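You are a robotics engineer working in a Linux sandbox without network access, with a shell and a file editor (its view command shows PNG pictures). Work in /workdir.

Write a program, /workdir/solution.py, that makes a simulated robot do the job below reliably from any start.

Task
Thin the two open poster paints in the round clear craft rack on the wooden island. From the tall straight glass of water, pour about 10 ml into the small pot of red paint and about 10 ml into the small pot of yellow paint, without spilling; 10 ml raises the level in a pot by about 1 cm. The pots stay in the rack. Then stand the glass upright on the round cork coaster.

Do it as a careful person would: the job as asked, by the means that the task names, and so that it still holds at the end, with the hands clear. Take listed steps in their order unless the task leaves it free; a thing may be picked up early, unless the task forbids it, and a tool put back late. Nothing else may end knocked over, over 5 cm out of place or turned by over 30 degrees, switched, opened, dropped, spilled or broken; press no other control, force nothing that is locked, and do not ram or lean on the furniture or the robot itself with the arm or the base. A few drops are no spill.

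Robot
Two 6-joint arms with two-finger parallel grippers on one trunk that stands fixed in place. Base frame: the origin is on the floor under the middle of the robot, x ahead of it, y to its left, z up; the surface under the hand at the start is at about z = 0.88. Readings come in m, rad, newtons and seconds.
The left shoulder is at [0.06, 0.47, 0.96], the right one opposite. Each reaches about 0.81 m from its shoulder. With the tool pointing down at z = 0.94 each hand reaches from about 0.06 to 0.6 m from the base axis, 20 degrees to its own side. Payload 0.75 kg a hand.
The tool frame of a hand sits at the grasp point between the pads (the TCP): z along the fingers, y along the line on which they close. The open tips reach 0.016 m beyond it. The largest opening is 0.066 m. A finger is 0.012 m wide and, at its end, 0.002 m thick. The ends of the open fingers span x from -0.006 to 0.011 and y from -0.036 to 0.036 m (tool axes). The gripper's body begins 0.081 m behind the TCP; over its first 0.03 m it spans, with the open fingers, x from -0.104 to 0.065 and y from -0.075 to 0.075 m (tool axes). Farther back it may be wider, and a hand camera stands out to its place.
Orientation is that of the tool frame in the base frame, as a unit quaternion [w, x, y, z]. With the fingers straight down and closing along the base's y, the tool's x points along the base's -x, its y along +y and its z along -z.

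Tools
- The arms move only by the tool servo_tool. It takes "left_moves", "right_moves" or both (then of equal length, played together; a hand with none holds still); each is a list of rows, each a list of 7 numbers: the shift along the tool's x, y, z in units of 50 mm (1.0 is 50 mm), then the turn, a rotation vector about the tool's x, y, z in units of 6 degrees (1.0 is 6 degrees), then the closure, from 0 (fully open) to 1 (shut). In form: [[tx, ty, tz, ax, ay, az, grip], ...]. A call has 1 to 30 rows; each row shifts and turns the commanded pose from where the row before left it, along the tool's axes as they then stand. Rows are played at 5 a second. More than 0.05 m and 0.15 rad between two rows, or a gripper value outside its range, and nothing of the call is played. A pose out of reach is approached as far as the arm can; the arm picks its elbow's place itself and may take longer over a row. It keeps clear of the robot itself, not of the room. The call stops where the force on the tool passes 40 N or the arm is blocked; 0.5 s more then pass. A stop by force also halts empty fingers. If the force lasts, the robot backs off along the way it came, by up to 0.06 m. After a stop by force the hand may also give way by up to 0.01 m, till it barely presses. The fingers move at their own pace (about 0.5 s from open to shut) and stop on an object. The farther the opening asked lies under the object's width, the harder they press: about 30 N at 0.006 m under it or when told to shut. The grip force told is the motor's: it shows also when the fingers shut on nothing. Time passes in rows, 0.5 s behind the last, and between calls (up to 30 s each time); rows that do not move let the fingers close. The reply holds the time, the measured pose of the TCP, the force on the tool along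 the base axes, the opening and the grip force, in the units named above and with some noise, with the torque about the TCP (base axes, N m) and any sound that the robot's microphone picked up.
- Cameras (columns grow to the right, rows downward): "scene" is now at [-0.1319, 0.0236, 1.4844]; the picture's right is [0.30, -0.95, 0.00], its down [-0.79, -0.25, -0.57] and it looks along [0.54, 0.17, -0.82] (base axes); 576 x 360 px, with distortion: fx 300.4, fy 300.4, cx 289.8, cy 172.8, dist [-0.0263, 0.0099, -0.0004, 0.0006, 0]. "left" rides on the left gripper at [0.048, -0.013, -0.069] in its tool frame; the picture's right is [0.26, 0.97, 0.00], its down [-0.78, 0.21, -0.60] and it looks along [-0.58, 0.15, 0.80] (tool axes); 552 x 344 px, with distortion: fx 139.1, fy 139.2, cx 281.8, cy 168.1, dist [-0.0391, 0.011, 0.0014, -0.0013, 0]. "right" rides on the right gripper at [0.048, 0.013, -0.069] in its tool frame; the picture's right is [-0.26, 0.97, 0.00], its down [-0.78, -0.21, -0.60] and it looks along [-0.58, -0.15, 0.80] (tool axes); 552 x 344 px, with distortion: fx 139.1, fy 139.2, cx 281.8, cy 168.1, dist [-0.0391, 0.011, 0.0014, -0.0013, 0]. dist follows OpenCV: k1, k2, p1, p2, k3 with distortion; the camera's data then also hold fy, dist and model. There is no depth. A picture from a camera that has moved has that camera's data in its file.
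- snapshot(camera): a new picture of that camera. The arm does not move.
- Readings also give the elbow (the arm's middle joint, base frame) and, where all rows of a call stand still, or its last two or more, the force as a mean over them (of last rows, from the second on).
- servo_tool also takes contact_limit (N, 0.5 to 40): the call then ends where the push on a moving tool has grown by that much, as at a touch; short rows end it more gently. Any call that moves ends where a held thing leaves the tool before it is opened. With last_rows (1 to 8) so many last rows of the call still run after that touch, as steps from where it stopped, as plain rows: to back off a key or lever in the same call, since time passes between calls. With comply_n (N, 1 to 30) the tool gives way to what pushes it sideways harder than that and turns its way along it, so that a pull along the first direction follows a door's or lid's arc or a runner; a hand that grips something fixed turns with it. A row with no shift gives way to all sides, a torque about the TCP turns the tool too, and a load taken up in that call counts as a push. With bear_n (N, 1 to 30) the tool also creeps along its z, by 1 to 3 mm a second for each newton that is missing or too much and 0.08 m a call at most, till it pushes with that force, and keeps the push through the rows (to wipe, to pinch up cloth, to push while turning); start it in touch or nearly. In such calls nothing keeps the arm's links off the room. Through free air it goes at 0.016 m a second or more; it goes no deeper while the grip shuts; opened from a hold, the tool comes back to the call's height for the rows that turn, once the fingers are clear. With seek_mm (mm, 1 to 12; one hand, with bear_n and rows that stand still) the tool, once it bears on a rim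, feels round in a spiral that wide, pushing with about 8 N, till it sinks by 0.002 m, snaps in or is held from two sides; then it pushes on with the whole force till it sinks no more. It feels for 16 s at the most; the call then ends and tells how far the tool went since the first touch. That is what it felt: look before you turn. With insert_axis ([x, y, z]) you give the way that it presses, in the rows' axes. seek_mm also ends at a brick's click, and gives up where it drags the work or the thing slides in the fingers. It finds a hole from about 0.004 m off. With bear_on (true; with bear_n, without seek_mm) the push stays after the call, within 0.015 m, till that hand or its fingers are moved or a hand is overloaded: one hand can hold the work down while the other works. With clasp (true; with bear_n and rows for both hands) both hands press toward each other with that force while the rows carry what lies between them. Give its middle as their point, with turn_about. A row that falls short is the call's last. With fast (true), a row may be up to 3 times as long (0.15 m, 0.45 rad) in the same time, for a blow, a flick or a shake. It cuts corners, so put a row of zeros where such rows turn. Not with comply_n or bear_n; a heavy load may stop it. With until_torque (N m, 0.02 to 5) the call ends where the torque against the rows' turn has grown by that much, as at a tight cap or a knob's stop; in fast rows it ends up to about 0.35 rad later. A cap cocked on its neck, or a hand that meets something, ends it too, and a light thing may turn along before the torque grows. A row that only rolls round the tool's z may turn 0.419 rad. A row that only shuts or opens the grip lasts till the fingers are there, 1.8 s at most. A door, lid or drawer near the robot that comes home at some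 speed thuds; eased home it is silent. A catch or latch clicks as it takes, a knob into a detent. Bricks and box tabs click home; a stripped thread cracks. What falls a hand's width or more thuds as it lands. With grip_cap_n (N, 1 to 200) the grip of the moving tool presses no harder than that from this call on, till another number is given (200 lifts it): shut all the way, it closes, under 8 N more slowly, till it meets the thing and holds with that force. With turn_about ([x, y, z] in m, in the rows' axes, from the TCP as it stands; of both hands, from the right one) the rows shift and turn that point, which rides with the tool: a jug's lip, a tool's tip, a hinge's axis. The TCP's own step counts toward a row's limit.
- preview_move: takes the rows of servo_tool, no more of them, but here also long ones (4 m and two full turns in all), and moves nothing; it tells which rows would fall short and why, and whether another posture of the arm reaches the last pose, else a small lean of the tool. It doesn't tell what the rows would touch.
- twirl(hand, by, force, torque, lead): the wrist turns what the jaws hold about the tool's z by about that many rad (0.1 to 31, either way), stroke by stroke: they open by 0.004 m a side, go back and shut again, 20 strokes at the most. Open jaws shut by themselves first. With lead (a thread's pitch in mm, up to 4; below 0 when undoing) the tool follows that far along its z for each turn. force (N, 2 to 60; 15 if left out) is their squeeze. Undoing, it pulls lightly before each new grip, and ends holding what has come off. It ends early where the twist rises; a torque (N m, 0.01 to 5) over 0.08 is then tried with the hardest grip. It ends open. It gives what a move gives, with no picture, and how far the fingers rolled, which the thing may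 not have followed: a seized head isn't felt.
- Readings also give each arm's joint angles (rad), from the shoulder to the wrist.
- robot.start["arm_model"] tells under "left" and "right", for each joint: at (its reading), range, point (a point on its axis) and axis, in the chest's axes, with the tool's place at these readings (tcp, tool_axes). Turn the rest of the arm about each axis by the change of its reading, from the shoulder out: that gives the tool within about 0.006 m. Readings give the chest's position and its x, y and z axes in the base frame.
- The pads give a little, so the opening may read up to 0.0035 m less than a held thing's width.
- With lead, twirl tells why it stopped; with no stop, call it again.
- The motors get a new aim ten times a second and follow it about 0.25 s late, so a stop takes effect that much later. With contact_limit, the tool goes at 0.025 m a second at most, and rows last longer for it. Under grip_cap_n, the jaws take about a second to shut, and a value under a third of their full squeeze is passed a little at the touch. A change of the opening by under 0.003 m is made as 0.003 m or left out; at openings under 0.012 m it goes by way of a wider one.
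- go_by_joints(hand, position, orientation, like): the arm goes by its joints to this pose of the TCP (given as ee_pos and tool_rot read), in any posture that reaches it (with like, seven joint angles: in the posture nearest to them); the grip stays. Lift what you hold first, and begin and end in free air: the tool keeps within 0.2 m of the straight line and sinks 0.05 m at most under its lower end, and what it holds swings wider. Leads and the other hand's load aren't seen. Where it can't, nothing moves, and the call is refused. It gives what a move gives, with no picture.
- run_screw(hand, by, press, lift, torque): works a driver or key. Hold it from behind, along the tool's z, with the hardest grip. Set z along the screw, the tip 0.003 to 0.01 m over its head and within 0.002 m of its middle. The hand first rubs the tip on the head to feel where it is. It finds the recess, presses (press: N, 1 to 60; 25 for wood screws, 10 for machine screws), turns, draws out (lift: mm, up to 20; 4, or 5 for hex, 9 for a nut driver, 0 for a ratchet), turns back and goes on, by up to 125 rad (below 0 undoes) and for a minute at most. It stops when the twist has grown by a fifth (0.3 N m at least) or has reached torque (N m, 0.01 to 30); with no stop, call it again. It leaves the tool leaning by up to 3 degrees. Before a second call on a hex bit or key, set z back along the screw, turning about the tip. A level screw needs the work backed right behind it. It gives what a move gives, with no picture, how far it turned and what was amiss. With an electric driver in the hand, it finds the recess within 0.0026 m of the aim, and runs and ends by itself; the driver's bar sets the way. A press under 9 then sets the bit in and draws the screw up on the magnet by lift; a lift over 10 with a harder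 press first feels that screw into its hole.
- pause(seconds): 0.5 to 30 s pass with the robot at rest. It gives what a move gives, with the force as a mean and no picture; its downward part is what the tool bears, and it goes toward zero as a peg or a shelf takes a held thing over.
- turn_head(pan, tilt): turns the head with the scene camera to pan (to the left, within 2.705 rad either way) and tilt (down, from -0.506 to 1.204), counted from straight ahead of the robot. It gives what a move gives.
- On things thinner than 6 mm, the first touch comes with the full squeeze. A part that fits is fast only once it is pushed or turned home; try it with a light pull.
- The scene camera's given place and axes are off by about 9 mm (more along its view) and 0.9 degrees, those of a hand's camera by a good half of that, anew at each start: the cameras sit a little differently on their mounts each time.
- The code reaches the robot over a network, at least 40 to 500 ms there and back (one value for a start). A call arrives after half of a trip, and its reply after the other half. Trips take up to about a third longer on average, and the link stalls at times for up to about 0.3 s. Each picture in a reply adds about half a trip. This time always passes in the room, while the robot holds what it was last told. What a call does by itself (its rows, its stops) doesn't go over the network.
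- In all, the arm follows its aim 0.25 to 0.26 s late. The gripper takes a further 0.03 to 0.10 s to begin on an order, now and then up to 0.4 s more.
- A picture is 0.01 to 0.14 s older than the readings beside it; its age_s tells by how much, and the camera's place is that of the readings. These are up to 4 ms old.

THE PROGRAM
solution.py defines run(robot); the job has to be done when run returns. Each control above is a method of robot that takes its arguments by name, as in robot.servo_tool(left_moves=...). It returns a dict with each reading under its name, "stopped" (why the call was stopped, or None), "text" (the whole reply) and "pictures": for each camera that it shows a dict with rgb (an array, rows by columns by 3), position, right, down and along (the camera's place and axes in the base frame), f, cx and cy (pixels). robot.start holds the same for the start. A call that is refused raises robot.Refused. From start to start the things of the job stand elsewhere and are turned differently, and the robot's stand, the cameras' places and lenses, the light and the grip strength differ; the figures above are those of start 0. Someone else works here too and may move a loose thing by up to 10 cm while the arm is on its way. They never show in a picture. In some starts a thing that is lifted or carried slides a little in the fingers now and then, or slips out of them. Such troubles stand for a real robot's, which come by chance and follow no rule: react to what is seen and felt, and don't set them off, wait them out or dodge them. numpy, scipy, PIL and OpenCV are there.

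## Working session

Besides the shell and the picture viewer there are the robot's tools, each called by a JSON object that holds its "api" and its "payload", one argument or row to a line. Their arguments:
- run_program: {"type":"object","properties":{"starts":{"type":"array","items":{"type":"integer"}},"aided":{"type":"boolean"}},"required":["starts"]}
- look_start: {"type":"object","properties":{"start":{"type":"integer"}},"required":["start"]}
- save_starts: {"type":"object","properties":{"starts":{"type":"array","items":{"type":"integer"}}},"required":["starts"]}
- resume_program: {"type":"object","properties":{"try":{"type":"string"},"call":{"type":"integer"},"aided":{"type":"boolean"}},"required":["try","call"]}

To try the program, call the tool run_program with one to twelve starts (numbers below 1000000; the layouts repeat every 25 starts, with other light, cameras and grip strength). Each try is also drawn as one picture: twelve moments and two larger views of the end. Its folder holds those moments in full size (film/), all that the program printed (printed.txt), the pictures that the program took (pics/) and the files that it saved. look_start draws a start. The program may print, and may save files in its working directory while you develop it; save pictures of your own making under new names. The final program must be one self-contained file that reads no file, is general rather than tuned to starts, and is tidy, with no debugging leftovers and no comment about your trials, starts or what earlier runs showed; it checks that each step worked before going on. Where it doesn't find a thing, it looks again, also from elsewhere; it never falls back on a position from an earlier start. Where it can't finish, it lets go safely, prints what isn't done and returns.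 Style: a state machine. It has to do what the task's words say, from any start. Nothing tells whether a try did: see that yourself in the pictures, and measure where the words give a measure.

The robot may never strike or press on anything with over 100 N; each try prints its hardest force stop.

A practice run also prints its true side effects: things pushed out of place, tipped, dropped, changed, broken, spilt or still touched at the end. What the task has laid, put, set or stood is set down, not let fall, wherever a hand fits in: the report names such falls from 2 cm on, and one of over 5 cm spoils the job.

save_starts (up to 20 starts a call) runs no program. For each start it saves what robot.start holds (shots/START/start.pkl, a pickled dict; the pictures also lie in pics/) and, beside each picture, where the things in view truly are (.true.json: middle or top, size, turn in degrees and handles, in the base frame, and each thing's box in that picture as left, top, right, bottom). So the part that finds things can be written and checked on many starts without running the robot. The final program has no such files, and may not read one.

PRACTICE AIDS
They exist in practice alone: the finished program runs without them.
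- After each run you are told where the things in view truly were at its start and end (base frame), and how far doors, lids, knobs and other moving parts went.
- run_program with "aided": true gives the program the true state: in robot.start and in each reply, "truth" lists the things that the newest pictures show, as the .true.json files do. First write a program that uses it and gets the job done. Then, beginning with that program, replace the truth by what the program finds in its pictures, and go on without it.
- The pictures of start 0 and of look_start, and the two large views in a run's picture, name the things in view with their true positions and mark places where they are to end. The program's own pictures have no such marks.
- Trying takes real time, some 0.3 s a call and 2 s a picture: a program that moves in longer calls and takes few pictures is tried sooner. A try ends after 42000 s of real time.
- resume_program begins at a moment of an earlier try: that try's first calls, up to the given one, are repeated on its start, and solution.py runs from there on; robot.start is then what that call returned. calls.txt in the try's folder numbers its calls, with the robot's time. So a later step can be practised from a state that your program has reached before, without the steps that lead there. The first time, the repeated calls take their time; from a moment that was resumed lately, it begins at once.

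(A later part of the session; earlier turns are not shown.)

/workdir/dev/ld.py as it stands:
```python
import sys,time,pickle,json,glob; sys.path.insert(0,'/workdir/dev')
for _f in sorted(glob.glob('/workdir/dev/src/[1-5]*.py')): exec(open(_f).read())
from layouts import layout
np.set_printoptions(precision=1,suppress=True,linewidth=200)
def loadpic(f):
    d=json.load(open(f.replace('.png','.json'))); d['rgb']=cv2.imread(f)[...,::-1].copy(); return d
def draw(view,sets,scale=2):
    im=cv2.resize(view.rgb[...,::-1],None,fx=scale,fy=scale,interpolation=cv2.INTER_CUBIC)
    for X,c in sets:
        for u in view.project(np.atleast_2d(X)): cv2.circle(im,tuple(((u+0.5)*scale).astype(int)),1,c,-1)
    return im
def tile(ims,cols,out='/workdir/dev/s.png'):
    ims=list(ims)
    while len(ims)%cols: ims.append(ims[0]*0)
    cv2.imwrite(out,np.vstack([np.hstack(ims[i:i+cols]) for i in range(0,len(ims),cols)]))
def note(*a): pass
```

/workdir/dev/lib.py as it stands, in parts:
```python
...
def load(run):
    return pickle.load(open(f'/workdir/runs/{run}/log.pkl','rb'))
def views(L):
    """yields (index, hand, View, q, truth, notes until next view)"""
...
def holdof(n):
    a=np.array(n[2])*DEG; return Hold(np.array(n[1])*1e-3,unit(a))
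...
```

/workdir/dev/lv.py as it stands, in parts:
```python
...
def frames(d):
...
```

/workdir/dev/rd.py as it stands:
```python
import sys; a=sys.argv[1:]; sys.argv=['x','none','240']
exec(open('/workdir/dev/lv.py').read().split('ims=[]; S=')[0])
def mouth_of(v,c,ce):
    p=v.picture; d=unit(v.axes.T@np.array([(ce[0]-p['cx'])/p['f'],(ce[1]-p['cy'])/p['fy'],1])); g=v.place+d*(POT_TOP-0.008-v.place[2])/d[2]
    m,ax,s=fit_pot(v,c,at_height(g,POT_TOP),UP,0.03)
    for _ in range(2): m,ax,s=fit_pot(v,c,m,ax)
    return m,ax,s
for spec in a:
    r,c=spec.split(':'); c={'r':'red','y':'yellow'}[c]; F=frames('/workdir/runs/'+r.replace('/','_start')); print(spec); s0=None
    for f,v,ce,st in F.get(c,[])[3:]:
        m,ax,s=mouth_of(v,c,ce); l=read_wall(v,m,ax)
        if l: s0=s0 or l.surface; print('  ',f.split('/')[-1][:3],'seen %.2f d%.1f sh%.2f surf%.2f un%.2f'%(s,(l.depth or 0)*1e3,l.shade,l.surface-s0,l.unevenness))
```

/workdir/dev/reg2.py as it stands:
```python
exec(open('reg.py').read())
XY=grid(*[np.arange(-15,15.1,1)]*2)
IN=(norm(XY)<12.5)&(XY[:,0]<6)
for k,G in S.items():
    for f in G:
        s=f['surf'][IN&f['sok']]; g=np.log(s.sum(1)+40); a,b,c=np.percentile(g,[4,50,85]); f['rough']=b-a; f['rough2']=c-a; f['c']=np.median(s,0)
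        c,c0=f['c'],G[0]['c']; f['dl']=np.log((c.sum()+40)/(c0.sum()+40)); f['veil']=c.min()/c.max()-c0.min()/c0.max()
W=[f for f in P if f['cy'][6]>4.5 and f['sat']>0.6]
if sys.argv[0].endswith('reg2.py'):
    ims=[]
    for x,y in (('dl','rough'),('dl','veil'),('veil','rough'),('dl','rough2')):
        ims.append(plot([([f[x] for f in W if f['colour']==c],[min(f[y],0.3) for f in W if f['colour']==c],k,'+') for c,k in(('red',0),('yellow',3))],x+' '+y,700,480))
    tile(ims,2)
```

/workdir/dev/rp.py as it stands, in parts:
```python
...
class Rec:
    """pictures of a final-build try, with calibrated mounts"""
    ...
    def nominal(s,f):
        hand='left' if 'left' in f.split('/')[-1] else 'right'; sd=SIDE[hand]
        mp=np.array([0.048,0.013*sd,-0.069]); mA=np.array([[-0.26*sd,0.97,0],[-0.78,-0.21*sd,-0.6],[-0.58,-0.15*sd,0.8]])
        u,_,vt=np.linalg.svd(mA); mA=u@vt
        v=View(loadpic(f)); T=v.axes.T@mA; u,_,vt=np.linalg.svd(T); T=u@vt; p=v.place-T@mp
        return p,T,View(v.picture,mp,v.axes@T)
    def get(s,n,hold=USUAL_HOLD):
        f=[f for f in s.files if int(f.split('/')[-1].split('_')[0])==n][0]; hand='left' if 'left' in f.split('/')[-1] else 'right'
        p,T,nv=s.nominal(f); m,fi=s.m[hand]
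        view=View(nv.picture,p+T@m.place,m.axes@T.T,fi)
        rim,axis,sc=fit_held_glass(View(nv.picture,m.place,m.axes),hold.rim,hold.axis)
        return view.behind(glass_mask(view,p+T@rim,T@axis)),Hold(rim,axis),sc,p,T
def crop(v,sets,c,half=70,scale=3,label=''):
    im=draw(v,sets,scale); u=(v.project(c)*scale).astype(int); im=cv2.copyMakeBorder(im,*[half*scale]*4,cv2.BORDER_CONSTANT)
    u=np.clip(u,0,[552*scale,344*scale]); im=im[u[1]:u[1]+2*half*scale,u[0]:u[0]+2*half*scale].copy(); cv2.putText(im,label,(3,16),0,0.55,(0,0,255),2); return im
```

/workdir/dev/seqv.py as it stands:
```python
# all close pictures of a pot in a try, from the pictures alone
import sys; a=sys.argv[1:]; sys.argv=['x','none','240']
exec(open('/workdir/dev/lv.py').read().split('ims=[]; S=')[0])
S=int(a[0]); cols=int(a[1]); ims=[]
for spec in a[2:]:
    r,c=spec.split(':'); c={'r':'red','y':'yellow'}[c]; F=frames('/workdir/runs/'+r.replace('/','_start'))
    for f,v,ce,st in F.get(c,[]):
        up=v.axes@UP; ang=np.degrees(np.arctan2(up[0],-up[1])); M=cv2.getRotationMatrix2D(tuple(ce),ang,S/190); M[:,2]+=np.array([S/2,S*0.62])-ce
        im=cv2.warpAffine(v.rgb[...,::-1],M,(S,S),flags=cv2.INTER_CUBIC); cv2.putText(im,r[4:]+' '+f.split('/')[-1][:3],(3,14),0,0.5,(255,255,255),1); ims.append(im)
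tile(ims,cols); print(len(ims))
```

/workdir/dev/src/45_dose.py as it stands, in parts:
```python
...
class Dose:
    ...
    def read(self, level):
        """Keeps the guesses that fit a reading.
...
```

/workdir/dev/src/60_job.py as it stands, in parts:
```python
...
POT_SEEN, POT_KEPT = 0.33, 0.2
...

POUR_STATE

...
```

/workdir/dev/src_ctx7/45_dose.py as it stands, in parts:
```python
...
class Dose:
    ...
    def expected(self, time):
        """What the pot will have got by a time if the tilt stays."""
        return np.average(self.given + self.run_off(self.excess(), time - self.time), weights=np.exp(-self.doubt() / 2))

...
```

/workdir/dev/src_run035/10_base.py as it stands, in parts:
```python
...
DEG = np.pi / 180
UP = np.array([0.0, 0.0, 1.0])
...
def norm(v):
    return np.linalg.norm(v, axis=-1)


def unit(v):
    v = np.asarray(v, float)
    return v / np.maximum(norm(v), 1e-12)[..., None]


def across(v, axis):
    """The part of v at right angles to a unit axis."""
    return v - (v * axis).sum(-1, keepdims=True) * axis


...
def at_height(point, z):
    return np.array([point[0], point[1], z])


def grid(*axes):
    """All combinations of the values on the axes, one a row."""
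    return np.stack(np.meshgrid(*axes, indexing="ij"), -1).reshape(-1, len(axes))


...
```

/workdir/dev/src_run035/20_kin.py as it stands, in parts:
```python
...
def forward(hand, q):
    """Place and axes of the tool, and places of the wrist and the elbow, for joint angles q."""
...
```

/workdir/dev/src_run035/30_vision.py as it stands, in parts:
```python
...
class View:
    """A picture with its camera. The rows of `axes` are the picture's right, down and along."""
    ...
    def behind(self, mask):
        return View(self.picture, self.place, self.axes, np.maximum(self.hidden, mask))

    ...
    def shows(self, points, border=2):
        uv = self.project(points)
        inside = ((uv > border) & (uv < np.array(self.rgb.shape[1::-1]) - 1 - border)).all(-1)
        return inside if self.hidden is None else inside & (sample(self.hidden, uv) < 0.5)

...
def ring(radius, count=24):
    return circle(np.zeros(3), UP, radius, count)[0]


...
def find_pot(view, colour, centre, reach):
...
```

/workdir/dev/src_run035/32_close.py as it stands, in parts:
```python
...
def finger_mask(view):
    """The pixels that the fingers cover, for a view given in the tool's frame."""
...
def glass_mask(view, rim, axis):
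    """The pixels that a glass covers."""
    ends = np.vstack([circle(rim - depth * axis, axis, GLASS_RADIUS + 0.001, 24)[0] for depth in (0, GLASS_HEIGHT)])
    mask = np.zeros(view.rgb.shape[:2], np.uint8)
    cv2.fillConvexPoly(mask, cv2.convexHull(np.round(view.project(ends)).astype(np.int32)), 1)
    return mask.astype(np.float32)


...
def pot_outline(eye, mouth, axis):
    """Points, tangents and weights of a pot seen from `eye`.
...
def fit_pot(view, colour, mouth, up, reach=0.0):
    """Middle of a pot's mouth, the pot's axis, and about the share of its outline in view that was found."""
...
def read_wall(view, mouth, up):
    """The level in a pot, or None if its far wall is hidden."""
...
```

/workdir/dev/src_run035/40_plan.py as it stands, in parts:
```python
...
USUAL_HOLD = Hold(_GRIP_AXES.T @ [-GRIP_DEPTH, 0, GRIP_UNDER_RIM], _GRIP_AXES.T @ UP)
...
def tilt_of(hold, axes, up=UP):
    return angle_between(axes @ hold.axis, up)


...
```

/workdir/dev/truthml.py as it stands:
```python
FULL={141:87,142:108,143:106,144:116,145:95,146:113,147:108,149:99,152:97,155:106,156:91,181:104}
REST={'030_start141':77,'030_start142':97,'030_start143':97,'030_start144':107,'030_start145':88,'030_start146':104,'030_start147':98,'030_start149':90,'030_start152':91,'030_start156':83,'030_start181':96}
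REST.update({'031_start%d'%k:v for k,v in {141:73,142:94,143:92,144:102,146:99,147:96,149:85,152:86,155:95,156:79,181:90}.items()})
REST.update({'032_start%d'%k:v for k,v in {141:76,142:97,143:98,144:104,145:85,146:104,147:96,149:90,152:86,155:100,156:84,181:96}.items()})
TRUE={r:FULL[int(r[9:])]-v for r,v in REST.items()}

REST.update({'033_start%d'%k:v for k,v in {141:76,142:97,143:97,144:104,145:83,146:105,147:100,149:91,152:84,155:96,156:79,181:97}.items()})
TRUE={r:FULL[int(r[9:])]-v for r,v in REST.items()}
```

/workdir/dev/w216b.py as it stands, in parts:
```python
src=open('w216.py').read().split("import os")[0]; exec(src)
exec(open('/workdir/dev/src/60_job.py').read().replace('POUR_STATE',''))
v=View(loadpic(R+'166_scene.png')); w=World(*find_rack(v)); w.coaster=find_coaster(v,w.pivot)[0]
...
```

```bash
cd /workdir/dev; cat mkseq3.py; cat mkseq.py; ls ../runs | cut -c1-3 | uniq -c | tr '\n' ' '; python - <<'EOF'
import pickle,numpy as np
S=pickle.load(open('/workdir/dev/seq3.pkl','rb')); print(len(S)); print(S[0].keys(), S[0]['steps'][0].keys())
for s in S:
    l=s['steps'][0]['level']
    print(s['run'],s['colour'][0],s['T'],'dry',np.round(np.array([l[0]*1e3,*l[1:]]),2),'max un',round(max(t['level'][3] for t in s['steps'] if t['level']),2),end=' | ') if l[3]>0.2 or l[1]>0.95 else None
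EOF
```

```text
__name__="lib"; exec(open("/workdir/dev/gtest.py").read()); exec(open('truthml.py').read())
OVER={'031_start%d'%k for k in (141,142,143,144,145,146)}
out=[]
for d in sorted(glob.glob('/workdir/runs/0*/say.txt')):
    run=d.split('/')[-2]
    if run[:3]<'026' or 'cycle' not in open(d).read(): continue
    L=load(run); last={}; prev=cur=None
    for i,e in enumerate(L,1):
        if e[0]=='note' and e[1][0]=='STATE': prev,cur=cur,e[1][1]
        last[i]=prev
    G=[f for f in wet(run) if f['kind']=='gauge' and f['cy']]
    for c in('red','yellow'):
        st=[dict(peak=f['cy'][2],gush=last[f['i']]=='pour',level=(lambda l:l and tuple(l))(read_wall(f['v'],f['m'],f['ax'])),est=f['cy'][6]) for f in G if f['cy'][1]==c]
        if st: out.append(dict(run=run,colour=c,steps=st,T=None if run in OVER else TRUE.get(run)))
pickle.dump(out,open('seq3.pkl','wb')); print(len(out),'hidden',sum(t['level'] is None for s in out for t in s['steps']))
exec(open('reg2.py').read())
OVER={'031_start%d'%k for k in (141,142,143,144,145,146)}
out=[]
for (run,colour),G in S.items():
    if run[:3]<'026': continue
    L=load(run); last={}; prev=cur=None
    for i,e in enumerate(L,1):
        if e[0]=='note' and e[1][0]=='STATE': prev,cur=cur,e[1][1]
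        last[i]=prev
    steps=[]
    for f in G:
        d,s=f['level']
        if s is None: d,s=f['cy'][3]*1e-3 or None,f['cy'][5]+G[0]['level'][1]
        Lm=lum(f) if f['ok'].sum()>2 else lum(G[0]); surf=Lm[(DEP>=19)&(DEP<=25)].mean(); dark=surf-Lm[(DEP>=3)&(DEP<=16)].mean()
        steps.append(dict(dark=dark,surf=surf,peak=f['peak'],gush=last[f['i']]=='pour',d=None if d is None else d*1e3,s=s-G[0]['level'][1],grey=f['sat']<0.6,score=f['dl']+2*f['rough'],neck=f['un']*1e3,est=f['cy'][6],i=f['i'],top=f['top'],dl=f['dl'],rough=f['rough']))
    out.append(dict(run=run,colour=colour,steps=steps,T=None if run in OVER else TRUE.get(run)))
pickle.dump(out,open('seq2.pkl','wb')); print(len(out),sum(s['T'] is not None for s in out))
      1 003       1 004       6 005       1 006       1 007       1 008       1 009       3 010       1 011       1 012       1 013       1 014       1 015       2 016       6 017       8 018       4 019       1 020       1 021       6 022       1 023      12 024      10 025      12 026      12 027      12 028      12 029      12 030      12 031      12 032      12 033      12 034      12 035       4 036       2 037 116
dict_keys(['run', 'colour', 'steps', 'T']) dict_keys(['peak', 'gush', 'level', 'est'])
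026_start101 r None dry [9.78 0.57 5.54 0.5 ] max un 0.55 | 026_start101 y None dry [11.37  0.69  5.96  0.72] max un 0.74 | 026_start104 r None dry [10.6   0.69  5.68  0.46] max un 0.79 | 026_start104 y None dry [11.57  0.8   6.09  0.84] max un 0.84 | 026_start107 r None dry [10.16  0.61  5.48  0.64] max un 0.68 | 026_start107 y None dry [11.49  0.8   5.93  0.78] max un 0.82 | 026_start108 r None dry [11.17  0.74  5.57  0.83] max un 0.84 | 026_start108 y None dry [11.97  0.9   5.92  0.86] max un 0.86 | 026_start112 r None dry [9.95 0.72 5.43 0.52] max un 0.58 | 026_start112 y None dry [12.07  0.9   5.85  0.78] max un 0.78 | 026_start117 r None dry [10.15  0.65  5.65  0.35] max un 0.37 | 026_start117 y None dry [11.09  0.66  6.05  0.8 ] max un 0.81 | 026_start118 r None dry [10.2   0.6   5.58  0.62] max un 0.66 | 026_start118 y None dry [12.04  0.82  5.81  0.88] max un 0.89 | 026_start119 r None dry [9.19 0.56 5.52 0.31] max un 0.37 | 026_start119 y None dry [11.48  0.85  6.08  0.62] max un 0.65 | 026_start120 r None dry [9.29 0.69 5.48 0.48] max un 0.58 | 026_start120 y None dry [12.05  0.79  5.93  0.83] max un 0.83 | 026_start121 r None dry [10.27  0.63  5.56  0.53] max un 0.54 | 026_start121 y None dry [11.18  0.76  5.86  0.72] max un 0.74 | 026_start122 r None dry [10.93  0.67  5.64  0.83] max un 0.86 | 026_start122 y None dry [11.11  0.77  6.05  0.78] max un 0.78 | 026_start123 r None dry [9.82 0.69 5.42 0.54] max un 0.64 | 026_start123 y None dry [10.98  0.71  5.89  0.81] max un 0.82 | 027_start124 r None dry [10.13  0.77  5.92  0.44] max un 0.44 | 027_start124 y None dry [10.48  0.51  6.14  0.52] max un 0.52 | 027_start125 r None dry [10.34  0.61  5.7   0.37] max un 0.42 | 027_start125 y None dry [10.94  0.56  5.94  0.69] max un 0.71 | 027_start127 r None dry [9.1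  0.76 5.69 0.5 ] max un 0.5 | 027_start127 y None dry [11.19  0.71  5.99  0.8 ] max un 0.81 | 027_start128 r None dry [9.47 0.56 5.71 0.26] max un 0.32 | 027_start128 y None dry [12.04  0.85  6.02  0.84] max un 0.87 | 027_start130 r None dry [10.3   0.61  5.53  0.38] max un 0.44 | 027_start130 y None dry [11.83  0.75  5.83  0.84] max un 0.84 | 027_start134 r None dry [9.79 0.89 5.66 0.52] max un 0.57 | 027_start134 y None dry [11.59  0.83  5.99  0.69] max un 0.69 | 027_start135 r None dry [10.53  0.62  5.52  0.72] max un 0.74 | 027_start135 y None dry [11.21  0.81  5.96  0.71] max un 0.78 | 027_start136 r None dry [9.12 0.57 5.46 0.41] max un 0.53 | 027_start136 y None dry [11.69  0.8   5.94  0.71] max un 0.75 | 027_start138 r None dry [11.31  0.68  5.45  0.49] max un 0.52 | 027_start138 y None dry [11.46  0.89  6.06  0.82] max un 0.9 | 027_start139 r None dry [10.02  0.64  5.57  0.28] max un 0.39 | 027_start139 y None dry [11.97  0.89  6.01  0.77] max un 0.82 | 027_start140 r None dry [10.2   0.7   5.76  0.37] max un 0.38 | 027_start140 y None dry [11.83  0.77  6.02  0.8 ] max un 0.8 | 028_start141 r None dry [11.01  0.65  5.61  0.91] max un 0.92 | 028_start141 y None dry [11.35  0.83  6.05  0.77] max un 0.78 | 028_start142 r None dry [9.76 0.59 5.44 0.43] max un 0.47 | 028_start142 y None dry [11.25  0.75  5.93  0.63] max un 0.63 | 028_start143 r None dry [10.19  0.58  4.99  0.58] max un 0.61 | 028_start143 y None dry [11.89  0.72  5.39  0.78] max un 0.79 | 028_start144 r None dry [10.56  0.64  5.5   0.45] max un 0.47 | 028_start144 y None dry [11.13  0.77  5.93  0.81] max un 0.81 | 028_start145 r None dry [9.03 0.72 5.48 0.5 ] max un 0.62 | 028_start145 y None dry [12.05  0.87  5.99  0.76] max un 0.78 | 028_start146 r None dry [10.24  0.65  5.59  0.34] max un 0.35 |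 028_start146 y None dry [11.69  0.65  5.78  0.82] max un 0.83 | 028_start147 r None dry [10.73  0.66  5.63  0.84] max un 0.9 | 028_start147 y None dry [11.15  0.72  5.92  0.82] max un 0.82 | 028_start149 r None dry [10.08  0.64  5.69  0.37] max un 0.37 | 028_start149 y None dry [10.13  0.47  5.91  0.4 ] max un 0.43 | 028_start152 r None dry [9.84 0.63 5.85 0.35] max un 0.44 | 028_start155 r None dry [10.39  0.67  5.69  0.34] max un 0.39 | 028_start155 y None dry [12.02  0.86  5.9   0.86] max un 0.86 | 028_start156 r None dry [9.82 0.62 5.76 0.3 ] max un 0.47 | 028_start156 y None dry [11.52  0.77  5.88  0.73] max un 0.73 | 028_start181 r None dry [9.92 0.63 5.53 0.32] max un 0.32 | 028_start181 y None dry [10.9   0.77  6.07  0.62] max un 0.66 | 030_start141 r 10 dry [11.01  0.68  5.54  0.83] max un 0.84 | 030_start142 r 11 dry [10.14  0.62  5.43  0.72] max un 0.75 | 030_start143 r 9 dry [10.42  0.58  5.02  0.55] max un 0.62 | 030_start144 r 9 dry [10.58  0.64  5.5   0.41] max un 0.46 | 030_start145 r 7 dry [9.09 0.76 5.54 0.5 ] max un 0.52 | 030_start146 r 9 dry [9.96 0.67 5.71 0.31] max un 0.34 | 030_start147 r 10 dry [10.76  0.67  5.78  0.9 ] max un 0.9 | 030_start149 r 9 dry [10.14  0.63  5.69  0.4 ] max un 0.46 | 030_start152 r 6 dry [9.99 0.62 5.8  0.36] max un 0.42 | 030_start156 r 8 dry [9.71 0.61 5.84 0.48] max un 0.51 | 030_start181 r 8 dry [9.96 0.61 5.46 0.3 ] max un 0.4 | 031_start141 y None dry [11.28  0.77  6.01  0.76] max un 0.79 | 031_start142 y None dry [11.42  0.71  5.94  0.63] max un 0.64 | 031_start143 r None dry [10.34  0.6   5.    0.57] max un 0.61 | 031_start144 r None dry [9.99 0.63 5.48 0.4 ] max un 0.55 | 031_start145 r None dry [9.26 0.81 5.71 0.6 ] max un 0.6 | 031_start146 y None dry [11.33  0.75  5.85  0.73] max un 0.77 | 031_start147 y 12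 dry [11.37  0.73  5.92  0.83] max un 0.83 | 031_start149 y 14 dry [10.34  0.5   6.11  0.52] max un 0.54 | 031_start152 y 11 dry [11.57  0.69  5.86  0.69] max un 0.72 | 031_start155 y 11 dry [11.98  0.89  5.87  0.82] max un 0.85 | 031_start156 y 12 dry [11.16  0.75  5.99  0.67] max un 0.7 | 031_start181 y 14 dry [10.92  0.77  6.02  0.66] max un 0.68 | 032_start141 r 11 dry [10.85  0.64  5.69  0.91] max un 0.93 | 032_start142 r 11 dry [10.26  0.65  5.55  0.84] max un 0.84 | 032_start143 y 8 dry [12.02  0.74  5.56  0.71] max un 0.74 | 032_start144 y 12 dry [10.9   0.87  6.08  0.77] max un 0.85 | 032_start145 y 10 dry [11.77  0.74  6.05  0.72] max un 0.72 | 032_start146 r 9 dry [10.1   0.62  5.65  0.3 ] max un 0.37 | 032_start147 r 12 dry [10.52  0.65  5.65  0.86] max un 0.86 | 032_start149 r 9 dry [9.86 0.61 5.68 0.44] max un 0.45 | 032_start152 r 11 dry [10.12  0.65  5.8   0.34] max un 0.5 | 032_start155 y 6 dry [11.84  0.92  5.94  0.77] max un 0.8 | 032_start156 y 7 dry [11.63  0.77  5.91  0.72] max un 0.75 | 032_start181 y 8 dry [11.25  0.78  5.97  0.65] max un 0.69 | 033_start141 y 11 dry [10.82  0.79  6.05  0.56] max un 0.56 | 033_start142 y 11 dry [11.86  0.78  5.96  0.63] max un 0.68 | 033_start143 r 9 dry [10.73  0.59  4.99  0.63] max un 0.64 | 033_start144 r 12 dry [9.67 0.62 5.5  0.41] max un 0.57 | 033_start145 r 12 dry [9.44 0.81 5.64 0.54] max un 0.63 | 033_start146 y 8 dry [11.34  0.71  5.8   0.83] max un 0.83 | 033_start147 y 8 dry [11.11  0.73  6.    0.77] max un 0.77 | 033_start149 y 8 dry [10.2   0.47  6.11  0.64] max un 0.64 | 033_start152 y 13 dry [11.28  0.67  5.84  0.78] max un 0.79 | 033_start155 r 10 dry [10.33  0.62  5.72  0.37] max un 0.46 | 033_start156 r 12 dry [10.05  0.62  5.72  0.42] max un 0.46 | 033_start181 r 7 dry [10.14  0.61  5.58  0.31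] max un 0.4 | 
```

```bash
cd /workdir/dev; cat > glare.py <<'EOF'
import sys; pre=sys.argv[1:]; sys.argv=['x']
exec(open('/workdir/dev/rd.py').read().split('for spec in a')[0])
def one(d):
    F=frames(d); out=[]
    for c in('red','yellow'):
        R=[]
        for f,v,ce,st in F.get(c,[])[2:]:
            try: m,ax,s=mouth_of(v,c,ce); l=read_wall(v,m,ax)
            except Exception: continue
            if l and s>0.2:
                ahead=unit(across(m-v.place,ax)); spots=grid(np.arange(-0.012,0.0055,0.001),np.arange(-0.012,0.0125,0.001)); spots=m+spots[norm(spots)<0.0125]@[ahead,np.cross(ax,ahead)]
                px=v.read(v.rgb.astype(np.float32),spots); wh=px.min(1)/px.max(1)
                R.append((l.shade,np.median(wh),np.percentile(wh,90),np.degrees(np.arctan2(ahead[1],ahead[0])),np.degrees(np.arcsin(-unit(m-v.place)[2]))))
        if R: R=np.array(R); out.append('%s sh%.2f white dry %.2f/%.2f max %.2f/%.2f az%4.0f el%3.0f'%(c[0],R[0,0],R[0,1],R[0,2],R[:,1].max(),R[:,2].max(),R[0,3],R[0,4]))
    return d.split('/')[-1][:3]+'/'+d.split('start')[-1],out
from multiprocessing import Pool
for r in Pool(2).imap(one,sorted(sum((glob.glob('/workdir/runs/%s_*'%p) for p in pre),[]))): print(r[0],' | '.join(r[1]))
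EOF
timeout 560 python glare.py 034 035 037
```

```text
034/200 r sh0.61 white dry 0.17/0.28 max 0.27/0.29 az-101 el 55 | y sh0.67 white dry 0.01/0.12 max 0.82/0.85 az  95 el 44
034/201 r sh0.62 white dry 0.08/0.28 max 0.27/0.29 az -92 el 50 | y sh0.77 white dry 0.02/0.19 max 0.75/0.79 az  99 el 49
034/202 
034/203 r sh0.66 white dry 0.08/0.29 max 0.29/0.31 az -94 el 50 | y sh0.78 white dry 0.03/0.18 max 0.41/0.70 az  94 el 46
034/204 r sh0.71 white dry 0.06/0.23 max 0.24/0.25 az  31 el 54 | y sh0.82 white dry 0.03/0.17 max 0.72/0.76 az 103 el 44
034/205 r sh0.66 white dry 0.06/0.27 max 0.27/0.29 az -95 el 49 | y sh0.56 white dry 0.01/0.13 max 0.07/0.19 az 101 el 39
034/206 r sh0.80 white dry 0.27/0.32 max 0.30/0.32 az-108 el 58 | y sh0.72 white dry 0.12/0.23 max 0.75/0.78 az 114 el 58
034/207 r sh0.79 white dry 0.11/0.24 max 0.21/0.25 az  28 el 55 | y sh0.87 white dry 0.08/0.24 max 0.19/0.24 az 104 el 51
034/208 r sh0.75 white dry 0.10/0.25 max 0.82/0.85 az  15 el 56 | y sh0.86 white dry 0.02/0.19 max 0.15/0.19 az  94 el 44
034/209 r sh0.64 white dry 0.15/0.27 max 0.27/0.28 az -88 el 55 | y sh0.80 white dry 0.04/0.17 max 0.72/0.84 az 101 el 55
034/210 
034/211 r sh0.64 white dry 0.09/0.25 max 0.25/0.26 az  31 el 54 | y sh0.80 white dry 0.04/0.19 max 0.70/0.74 az  96 el 54
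035/212 r sh0.90 white dry 0.22/0.25 max 0.80/0.85 az  32 el 63 | y sh1.03 white dry 0.21/0.91 max 0.22/0.91 az 101 el 59
035/213 r sh0.61 white dry 0.06/0.25 max 0.64/0.85 az -85 el 55 | y sh0.72 white dry 0.04/0.21 max 0.18/0.21 az 104 el 49
035/214 r sh0.64 white dry 0.17/0.27 max 0.26/0.28 az -72 el 56 | y sh0.87 white dry 0.04/0.23 max 0.19/0.23 az 106 el 52
035/215 r sh0.63 white dry 0.09/0.29 max 0.53/0.58 az-108 el 51 | y sh0.77 white dry 0.05/0.22 max 0.17/0.22 az 106 el 48
035/216 r sh0.65 white dry 0.17/0.27 max 0.25/0.27 az -91 el 58 | y sh0.67 white dry 0.01/0.17 max 0.85/0.89 az 107 el 43
035/217 r sh0.73 white dry 0.25/0.29 max 0.27/0.29 az -87 el 64 | y sh0.81 white dry 0.06/0.21 max 0.13/0.22 az 106 el 55
035/218 r sh0.89 white dry 0.15/0.24 max 0.26/0.64 az  24 el 60 | y sh0.93 white dry 0.12/0.37 max 0.87/0.92 az 101 el 56
035/219 r sh0.69 white dry 0.07/0.27 max 0.84/0.87 az-106 el 47 | y sh0.76 white dry 0.03/0.19 max 0.09/0.19 az 105 el 48
035/220 r sh0.83 white dry 0.13/0.21 max 0.22/0.24 az  25 el 55 | y sh0.83 white dry 0.03/0.16 max 0.69/0.74 az 101 el 50
035/221 r sh0.66 white dry 0.09/0.26 max 0.25/0.27 az -82 el 49 | y sh0.81 white dry 0.04/0.19 max 0.08/0.19 az 107 el 51
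035/222 r sh0.64 white dry 0.08/0.28 max 0.85/0.88 az -86 el 54 | y sh0.75 white dry 0.01/0.19 max 0.81/0.85 az 101 el 50
035/223 r sh0.74 white dry 0.15/0.26 max 0.24/0.27 az  36 el 55 | y sh0.72 white dry 0.07/0.27 max 0.80/0.83 az 100 el 48
037/212 r sh0.93 white dry 0.16/0.26 max 0.26/0.27 az  28 el 57 | y sh1.51 white dry 0.77/0.83 max 0.80/0.84 az 109 el 66
037/216 r sh0.76 white dry 0.24/0.29 max 0.26/0.29 az-108 el 62 | y sh0.71 white dry 0.02/0.18 max 0.60/0.69 az  99 el 47
```

```bash
cd /workdir/dev; python seqv.py 200 9 035/212:y 035/218:y 035/216:y 034/208:r 035/222:r
```

```text
70
```

View /workdir/dev/s.png

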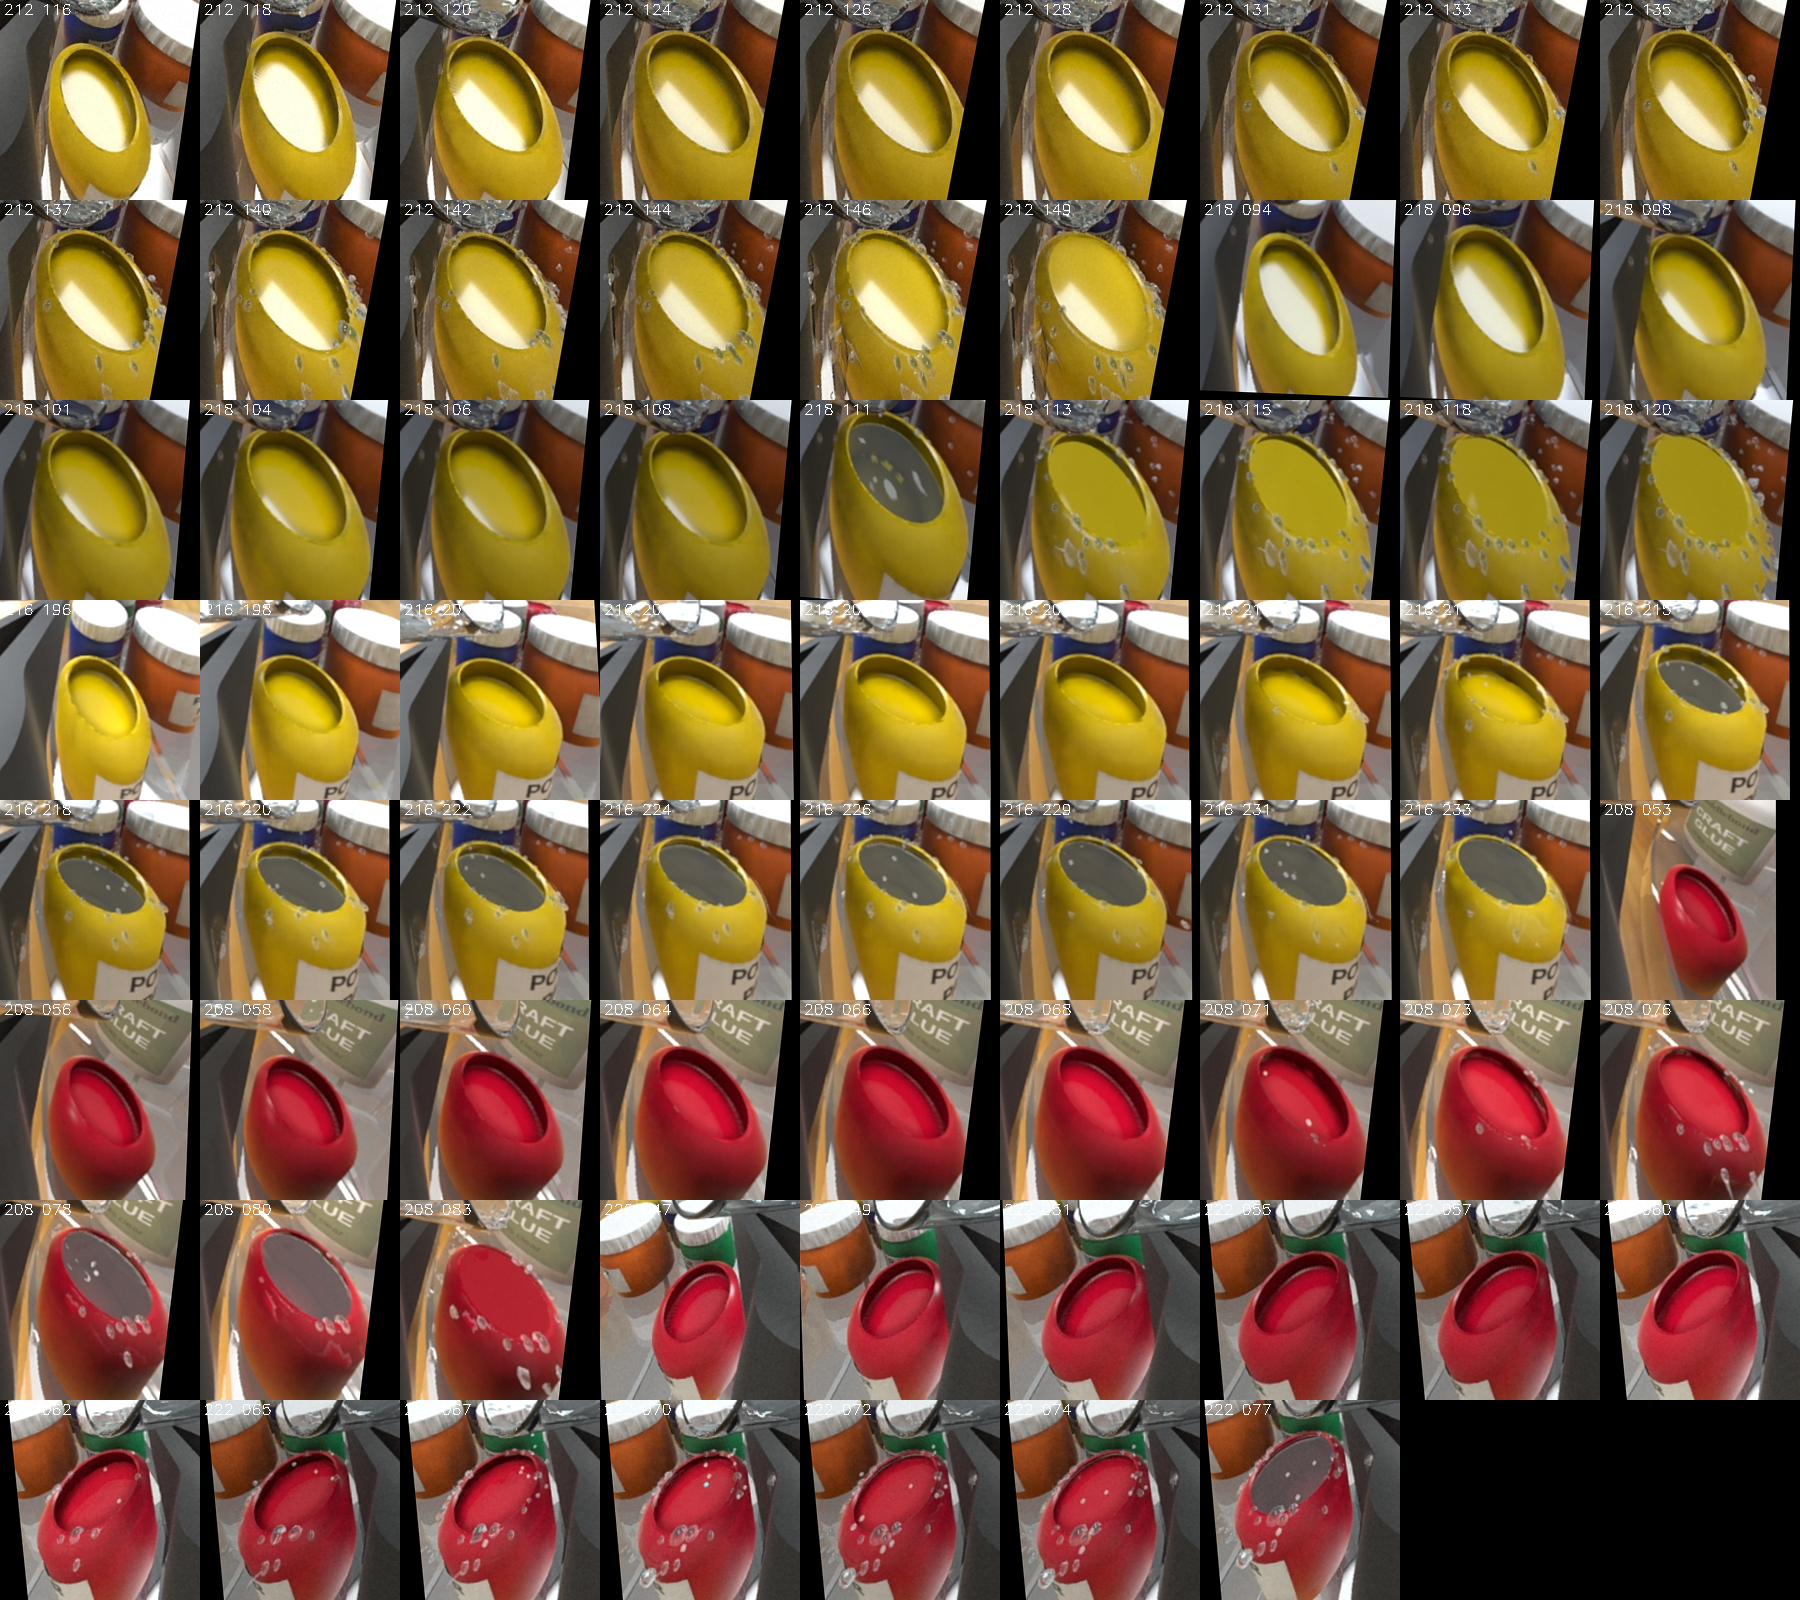

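```bash
cd /workdir/dev; cp -r src src_ctx15; cat stest.py; grep -l "sights.pkl" *.py; cat lib.py | head -20; sed -n 1,60p gtest.py
```

```text
# refit all standing-glass frames of the given runs, starting from the previous estimate
exec(open('/workdir/dev/lib.py').read())
from multiprocessing import Pool
J=[]
for r in [x.split('/')[-2] for p in sys.argv[1:] for x in sorted(glob.glob(f'/workdir/runs/{p}*/log.pkl'))]:
    n0=0
    for i,h,v,q,T,N in views(load(r)):
        R=[n for n in N if n[0]=='rim']
        if R and R[0][3]<0.52 and n0<3: n0+=1; J.append((r,i,v,np.array(R[0][1])*1e-3,R[0][3]))
def f(j):
    r,i,v,rim,s0=j; t=time.process_time(); a=fit_standing_glass(v,rim+[0.008,-0.006,0.005],UP,0.03); t=time.process_time()-t
    side=unit(np.cross(UP,rim-v.place)); fa=max(fit_standing_glass(v,rim+k*side,UP,0.02)[2] for k in (-0.06,0.06))
    return '%s %d was %.2f now %.2f false %.2f d %s ax %s %.1fs'%(r,i,s0,a[2],fa,(a[0]-rim)*1e3,a[1][:2]/DEG,t)
with Pool(4) as p: print('\n'.join(p.map(f,J)))
t3.py
exec(open('/workdir/dev/ld.py').read())
def load(run):
    return pickle.load(open(f'/workdir/runs/{run}/log.pkl','rb'))
def views(L):
    """yields (index, hand, View, q, truth, notes until next view)"""
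    out=[]
    for i,e in enumerate(L):
        if e[0]=='view':
            j=i-1
            while L[j][0]!='snapshot': j-=1
            rep=L[j][2]; notes=[]
            for f in L[i+1:]:
                if f[0]=='note': notes.append(f[1])
                else: break
            out.append((i+1,e[1],View(rep['pictures'][e[1]],e[2],e[3]),e[4],rep.get('truth',[]),notes))
    return out
def holdof(n):
    a=np.array(n[2])*DEG; return Hold(np.array(n[1])*1e-3,unit(a))
def crop(v,sets,box,scale,label):
    x0,y0,x1,y1=box; im=draw(v,sets,scale)[int(y0*scale):int(y1*scale),int(x0*scale):int(x1*scale)].copy(); cv2.putText(im,label,(3,16),0,.6,(0,0,255),2); return im
exec(open('/workdir/dev/wframes.py').read().split("if __name__")[0])
import glob,os
def frames(runs):
    out=[]
    for run in runs:
        for f in wet(run):
            f['run']=run; out.append(f)
    return out
def strip(v,m,ax,n=100):
    """unrolled far wall: rows depth 0..16 mm, columns angle"""
    ahead=unit(across(m-v.place,ax)); a=np.linspace(-0.9,0.9,n)[:,None]; d=np.linspace(0,0.018,n)
    X=(m+POT_BORE*(np.cos(a)*ahead-np.sin(a)*np.cross(ax,ahead)))[None]-d[:,None,None]*ax; uv=v.project(X).astype(np.float32)
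    im=cv2.remap(v.rgb,uv[...,0],uv[...,1],cv2.INTER_CUBIC)[...,::-1].copy(); im[~v.shows(X)]//=3; return im
def cell(f,d,n=130,label=None):
    im=topview(f['v'],f['m'],f['ax'],n)[0]; s=strip(f['v'],f['m'],f['ax'],n)
    if d is not None: y=int(d/0.018*n); cv2.line(s,(0,y),(14,y),(0,255,0),1); cv2.line(s,(n-14,y),(n,y),(0,255,0),1)
    cv2.putText(im,label or '%d %s'%(f['i'],'%.1f'%(d*1e3) if d is not None else '-'),(2,12),0,.45,(255,255,255),1); return np.vstack([im,s])
if __name__=='__main__':
    F=[f for f in frames(sys.argv[1].split(',')) if f['colour']==sys.argv[2] and f['kind']=='gauge']; print(len(F))
    F=[F[int(k)] for k in np.linspace(0,len(F)-1,min(len(F),int(sys.argv[3])))]
    tile([cell(f,liquid_depth(f['v'],f['m'],f['ax'])) for f in F],12)
```

```bash
cd /workdir/dev; cat wframes.py; cat t3.py; cat hook.py
```

```text
exec(open('/workdir/dev/lib.py').read())
def wet(run):
    """frames with a gauge or pot note: (index, view with masks, colour, mouth, axis, cycle note, rim, glass axis)"""
    out=[]; colour='red'; hd=None; fm={}
    L=load(run)
    for e in L[:4]:
        if e[0]=='note' and e[1][0]=='hold': hd=holdof(e[1])
        if e[0]=='note' and e[1][0]=='colour': colour=e[1][1]
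    for i,h,v,q,T,N in views(L):
        for n in N:
            if n[0]=='hold' and n[3]>0.4: hd=holdof(n)
        G=[n for n in N if n[0] in('gauge','pot')]; Cy=[n for n in N if n[0]=='cycle']
        if not G: continue
        if G[0][0]=='pot': colour=G[0][1]
        g=G[0][1:] if G[0][0]=='gauge' else G[0][2:]; m=np.array(g[0])*1e-3; ax=unit(np.r_[np.array(g[1])*DEG,1])
        p,R=forward(h,q)[:2]
        if h not in fm: fm[h]=finger_mask(View(v.picture,(v.place-p)@R,v.axes@R))
        v.hidden=fm[h]; rim,ga=p+R@hd.rim,R@hd.axis
        out.append(dict(i=i,v=v.behind(glass_mask(v,rim,ga)),colour=colour,m=m,ax=ax,cy=Cy[0] if Cy else None,rim=rim,ga=ga,kind=G[0][0],seen=g[2]))
    return out
def topview(v,m,ax,n=200,half=0.024):
    """the picture as it falls on the plane of the mouth, far side up"""
    ahead=unit(across(m-v.place,ax)); s=np.linspace(-half,half,n)
    X=m-s[:,None,None]*ahead-s[None,:,None]*np.cross(ax,ahead); uv=v.project(X).astype(np.float32)
    return cv2.remap(v.rgb,uv[...,0],uv[...,1],cv2.INTER_CUBIC)[...,::-1].copy(), ahead
if __name__=='__main__':
    run,a,b,cols,n=sys.argv[1],*map(int,sys.argv[2:6]); ims=[]
    for f in wet(run):
        if a<=f['i']<=b:
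            im,ahead=topview(f['v'],f['m'],f['ax'],n)
            lip=f['rim']-GLASS_RADIUS*unit(across(f['ax'],f['ga']))-f['m']; P=lambda d:(int(n/2-d@np.cross(f['ax'],ahead)/0.048*n),int(n/2-d@ahead/0.048*n))
            cv2.arrowedLine(im,P(lip),P(lip+0.005*f['ga']),(0,255,0),1)
            c=f['cy']; cv2.putText(im,'%d'%f['i']+(' %.1f %.1f'%(c[2],c[3]) if c else ''),(3,14),0,.5,(255,255,255),1); ims.append(im)
    tile(ims,cols)
exec(open('/workdir/dev/lib.py').read())
import multiprocessing as mp, os
if not os.path.exists('sights.pkl'):
    S=[]
    for r in sorted(sum((glob.glob('/workdir/runs/%s*/log.pkl'%p) for p in ('022','024','025')),[])):
        run=r.split('/')[-2]; L=load(run); A=views(L)
        for k,(i,h,v,q,tr,notes) in enumerate(A):
            for n in notes:
                if n[0]=='sight':
                    nx=[m for a in A[k+1:k+4] for m in a[5] if m[0]=='rim']
                    if nx: S.append(dict(run=run,i=i,pic=v.picture,place=v.place,axes=v.axes,n=n,nx=np.array(nx[min(1,len(nx)-1)][1])*1e-3))
    pickle.dump(S,open('sights.pkl','wb'))
S=pickle.load(open('sights.pkl','rb'))
def one(f):
    v=View(f['pic'],f['place'],f['axes']); g=at_height(f['nx'],1.03)+[0.02,-0.02,0]
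    t=time.time(); rim,a,s=fit_standing_glass(v,g,UP,0.06); t=time.time()-t
    r2,a2,s2=fit_standing_glass(v,g+[0.03,-0.11,0],UP,0.06)
    return f['run'],f['i'],(rim-f['nx'])*1e3,a[:2]/DEG,s,f['n'][3],water_shows(v,rim,a),s2,water_shows(v,r2,a2),t
with mp.Pool(2) as pool: res=pool.map(one,S,1)
for r in res:
    if norm(r[2])>16 or r[4]<0.5 or not r[6] or r[8]: print(r[0],r[1],r[2],r[3],'%.2f old %.2f'%(r[4],r[5]),r[6],'false %.2f'%r[7],r[8])
print(len(res),'score min %.2f med %.2f false max %.2f med %.2f t %.1f'%(min(r[4] for r in res),np.median([r[4] for r in res]),max(r[7] for r in res),np.median([r[7] for r in res]),np.mean([r[9] for r in res])),np.std([r[2] for r in res],0),np.mean([r[2] for r in res],0))


# ---- dev hook
import pickle, time, traceback
np.set_printoptions(precision=3, suppress=True, linewidth=220)
_LOG = []; _T0 = time.time(); _now = [0]
def note(*a):
    a = [round(float(x), 3) if isinstance(x, (float, np.floating)) else x for x in a]
    _LOG.append(("note", a))
    with open("say.txt", "a") as f: print("%6.1f %4.0f #%d" % (_now[0], time.time() - _T0, len(_LOG)), *a, file=f)
class _Proxy:
    def __init__(s, r): s._r = r; s.start = r.start; s.Refused = r.Refused; _LOG.append(("start", r.start))
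    def __getattr__(s, n):
        def call(**k):
            rep = getattr(s._r, n)(**k); _now[0] = rep.get("t", _now[0]); _LOG.append((n, k, rep)); return rep
        return call
_look = Arm.look
def _look2(self):
    v = _look(self); _LOG.append(("view", self.hand, v.place, v.axes, self.q.copy())); return v
Arm.look = _look2
def run(robot):
    try: Job(_Proxy(robot)).run()
    except Exception:
        note(traceback.format_exc()); print(traceback.format_exc()[-400:])
    pickle.dump([e if e[0] != "note" else ("note", [x if not isinstance(x, tuple) else tuple(x) for x in e[1]]) for e in _LOG], open("log.pkl", "wb"))
```

```bash
cd /workdir/dev; cat > mkhover.py <<'EOF'
# first sights of pots from the logs (dry pots) and from 037/212 (a filled one)
__name__='lib'; exec(open('/workdir/dev/wframes.py').read())
out=[]
for r in sorted(sum((glob.glob('/workdir/runs/%s*/log.pkl'%p) for p in ('024','025','026','027','028','029','030','031','032','033')),[])):
    run=r.split('/')[-2]; L=load(run); A=views(L); hd=None; fm={}
    for k,(i,h,v,q,T,N) in enumerate(A):
        for n in N:
            if n[0]=='hold' and n[3]>0.4: hd=holdof(n)
        S=[n for n in N if n[0]=='sight pot']
        if not S or hd is None: continue
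        nx=[n for a in A[k+1:k+5] for n in a[5] if n[0]=='pot' and n[4]>0.3]
        if not nx: continue
        p,R=forward(h,q)[:2]
        if h not in fm: fm[h]=finger_mask(View(v.picture,(v.place-p)@R,v.axes@R))
        v.hidden=fm[h]; v=v.behind(glass_mask(v,p+R@hd.rim,R@hd.axis))
        out.append(dict(name=run[:3]+'/'+run[9:]+':%d'%i,colour=nx[0][1],pic=v.picture,place=v.place,axes=v.axes,hidden=v.hidden>0.5,m=np.array(nx[0][2])*1e-3,full=False))
exec(open('/workdir/dev/rp.py').read())
r=Rec('037/212'); true=np.array([0.3435,-0.136,0.947])
for f in r.files:
    n=int(f.split('/')[-1].split('_')[0])
    if n<110: continue
    p,T,_=r.nominal(f)
    if tilt_of(USUAL_HOLD,T)<35*DEG or p[2]<1.02 or norm((p-true)[:2])>0.2: continue
    v,hold,sc,p,T=r.get(n)
    if sc>0.4 and v.shows(true+ring(0.02)).mean()>0.6: out.append(dict(name='037/212:%d'%n,colour='yellow',pic=v.picture,place=v.place,axes=v.axes,hidden=v.hidden>0.5,m=true,full=True))
pickle.dump(out,open('hover.pkl','wb')); print(len(out),sum(f['full'] for f in out))
EOF
time python mkhover.py
```

```text
185 20
real	0m16.527s
user	0m14.342s
sys	0m2.053s
```

```bash
cd /workdir/dev; cat > hv.py <<'EOF'
exec(open('/workdir/dev/rp.py').read())
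exec(open('/workdir/dev/src/60_job.py').read().replace('POUR_STATE',''))
H=pickle.load(open('hover.pkl','rb'))
def V(f): return View(f['pic'],f['place'],f['axes'],f['hidden'].astype(np.float32))
def sight_old(view,colour,expected,thr):
    for guess in (expected, at_height(find_pot(view, colour, expected, 0.08)[0], expected[2])):
        mouth, ax, seen = fit_pot(view, colour, guess, UP, 0.045)
        if seen > thr and norm(mouth - expected) < 0.07: break
    return mouth,ax,seen
def sight_new(view,colour,expected,thr):
    blob=at_height(find_pot(view, colour, expected, 0.08)[0], expected[2])
    return max((fit_pot(view,colour,g,UP,r) for g,r in ((expected,0.045),(blob,0.02))),key=lambda s:s[2])
sight=globals()[sys.argv[1]]
def one(j):
    f=H[j]; v=V(f); rng=np.random.default_rng(j); R=[]
    for k in range(3 if f['full'] else 2):
        m,ax,seen=sight(v,f['colour'],f['m']+rng.normal(size=3)*[0.013,0.013,0.006],POT_KEPT if f['full'] else POT_SEEN)
        d=m-f['m']; R.append((norm(across(d,unit(f['m']-v.place)))*1e3,norm(d)*1e3,seen,m,ax))
    return R
from multiprocessing import Pool
t=time.time(); res=Pool(2).map(one,range(len(H)),4); ims=[]
for full in (False,True):
    A=np.array([r[:3] for f,R in zip(H,res) if f['full']==full for r in R]); thr=POT_KEPT if full else POT_SEEN; bad=(A[:,0]>9)
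    print('full' if full else 'dry',len(A),'good %d missed %d false-accepted %d'%((~bad&(A[:,2]>thr)).sum(),(A[:,2]<=thr).sum(),(bad&(A[:,2]>thr)).sum()),'err pct',np.percentile(A[~bad,1],[50,90,99]),'seen good %%',np.percentile(A[~bad,2],[1,10,50])*100,'seen bad max %.2f'%A[bad,2].max(initial=0))
for f,R in zip(H,res):
    r=max(R,key=lambda r:r[0])
    if (r[0]>9 or r[2]<(POT_KEPT if f['full'] else POT_SEEN) or (f['full'] and len(sys.argv)>2)) and len(ims)<30:
        v=V(f); ims.append(crop(v,[(pot_outline(v.place,r[3],r[4])[0],(255,0,0))],f['m'],50,3,'%s %.2f %.0f'%(f['name'],r[2],r[1])))
if ims: tile(ims,6)
print(time.time()-t)
EOF
python hv.py sight_old; python hv.py sight_new
```

```text
dry 330 good 313 missed 2 false-accepted 15 err pct [ 4.3  6.9 13.6] seen good %% [51.1 59.8 69.1] seen bad max 0.74
dry 330 good 316 missed 0 false-accepted 14 err pct [ 4.3  6.9 13.6] seen good %% [51.1 60.6 69.9] seen bad max 0.74
full 60 good 17 missed 24 false-accepted 19 err pct [ 5.5  9.2 10.3] seen good %% [35.2 37.2 40. ] seen bad max 0.28
60.191938638687134Traceback (most recent call last):
  File "/workdir/dev/hv.py", line 24, in <module>
    print('full' if full else 'dry',len(A),'good %d missed %d false-accepted %d'%((~bad&(A[:,2]>thr)).sum(),(A[:,2]<=thr).sum(),(bad&(A[:,2]>thr)).sum()),'err pct',np.percentile(A[~bad,1],[50,90,99]),'seen good %%',np.percentile(A[~bad,2],[1,10,50])*100,'seen bad max %.2f'%A[bad,2].max(initial=0))
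                                                                                                                                                                    ~~~~~~~~~~~~~^^^^^^^^^^^^^^^^^^^^^^
    return _quantile_unchecked(
        a, q, axis, out, overwrite_input, method, keepdims, weights)
    return _ureduce(a,
                    func=_quantile_ureduce_func,
    ...<5 lines>...
                    overwrite_input=overwrite_input,
                    method=method)
    r = func(a, **kwargs)
    result = _quantile(arr,
                       quantiles=q,
    ...<2 lines>...
                       out=out,
                       weights=wgt)
    slices_having_nans = np.isnan(arr[-1, ...])
                                  ~~~^^^^^^^^^
IndexError: index -1 is out of bounds for axis 0 with size 0
```

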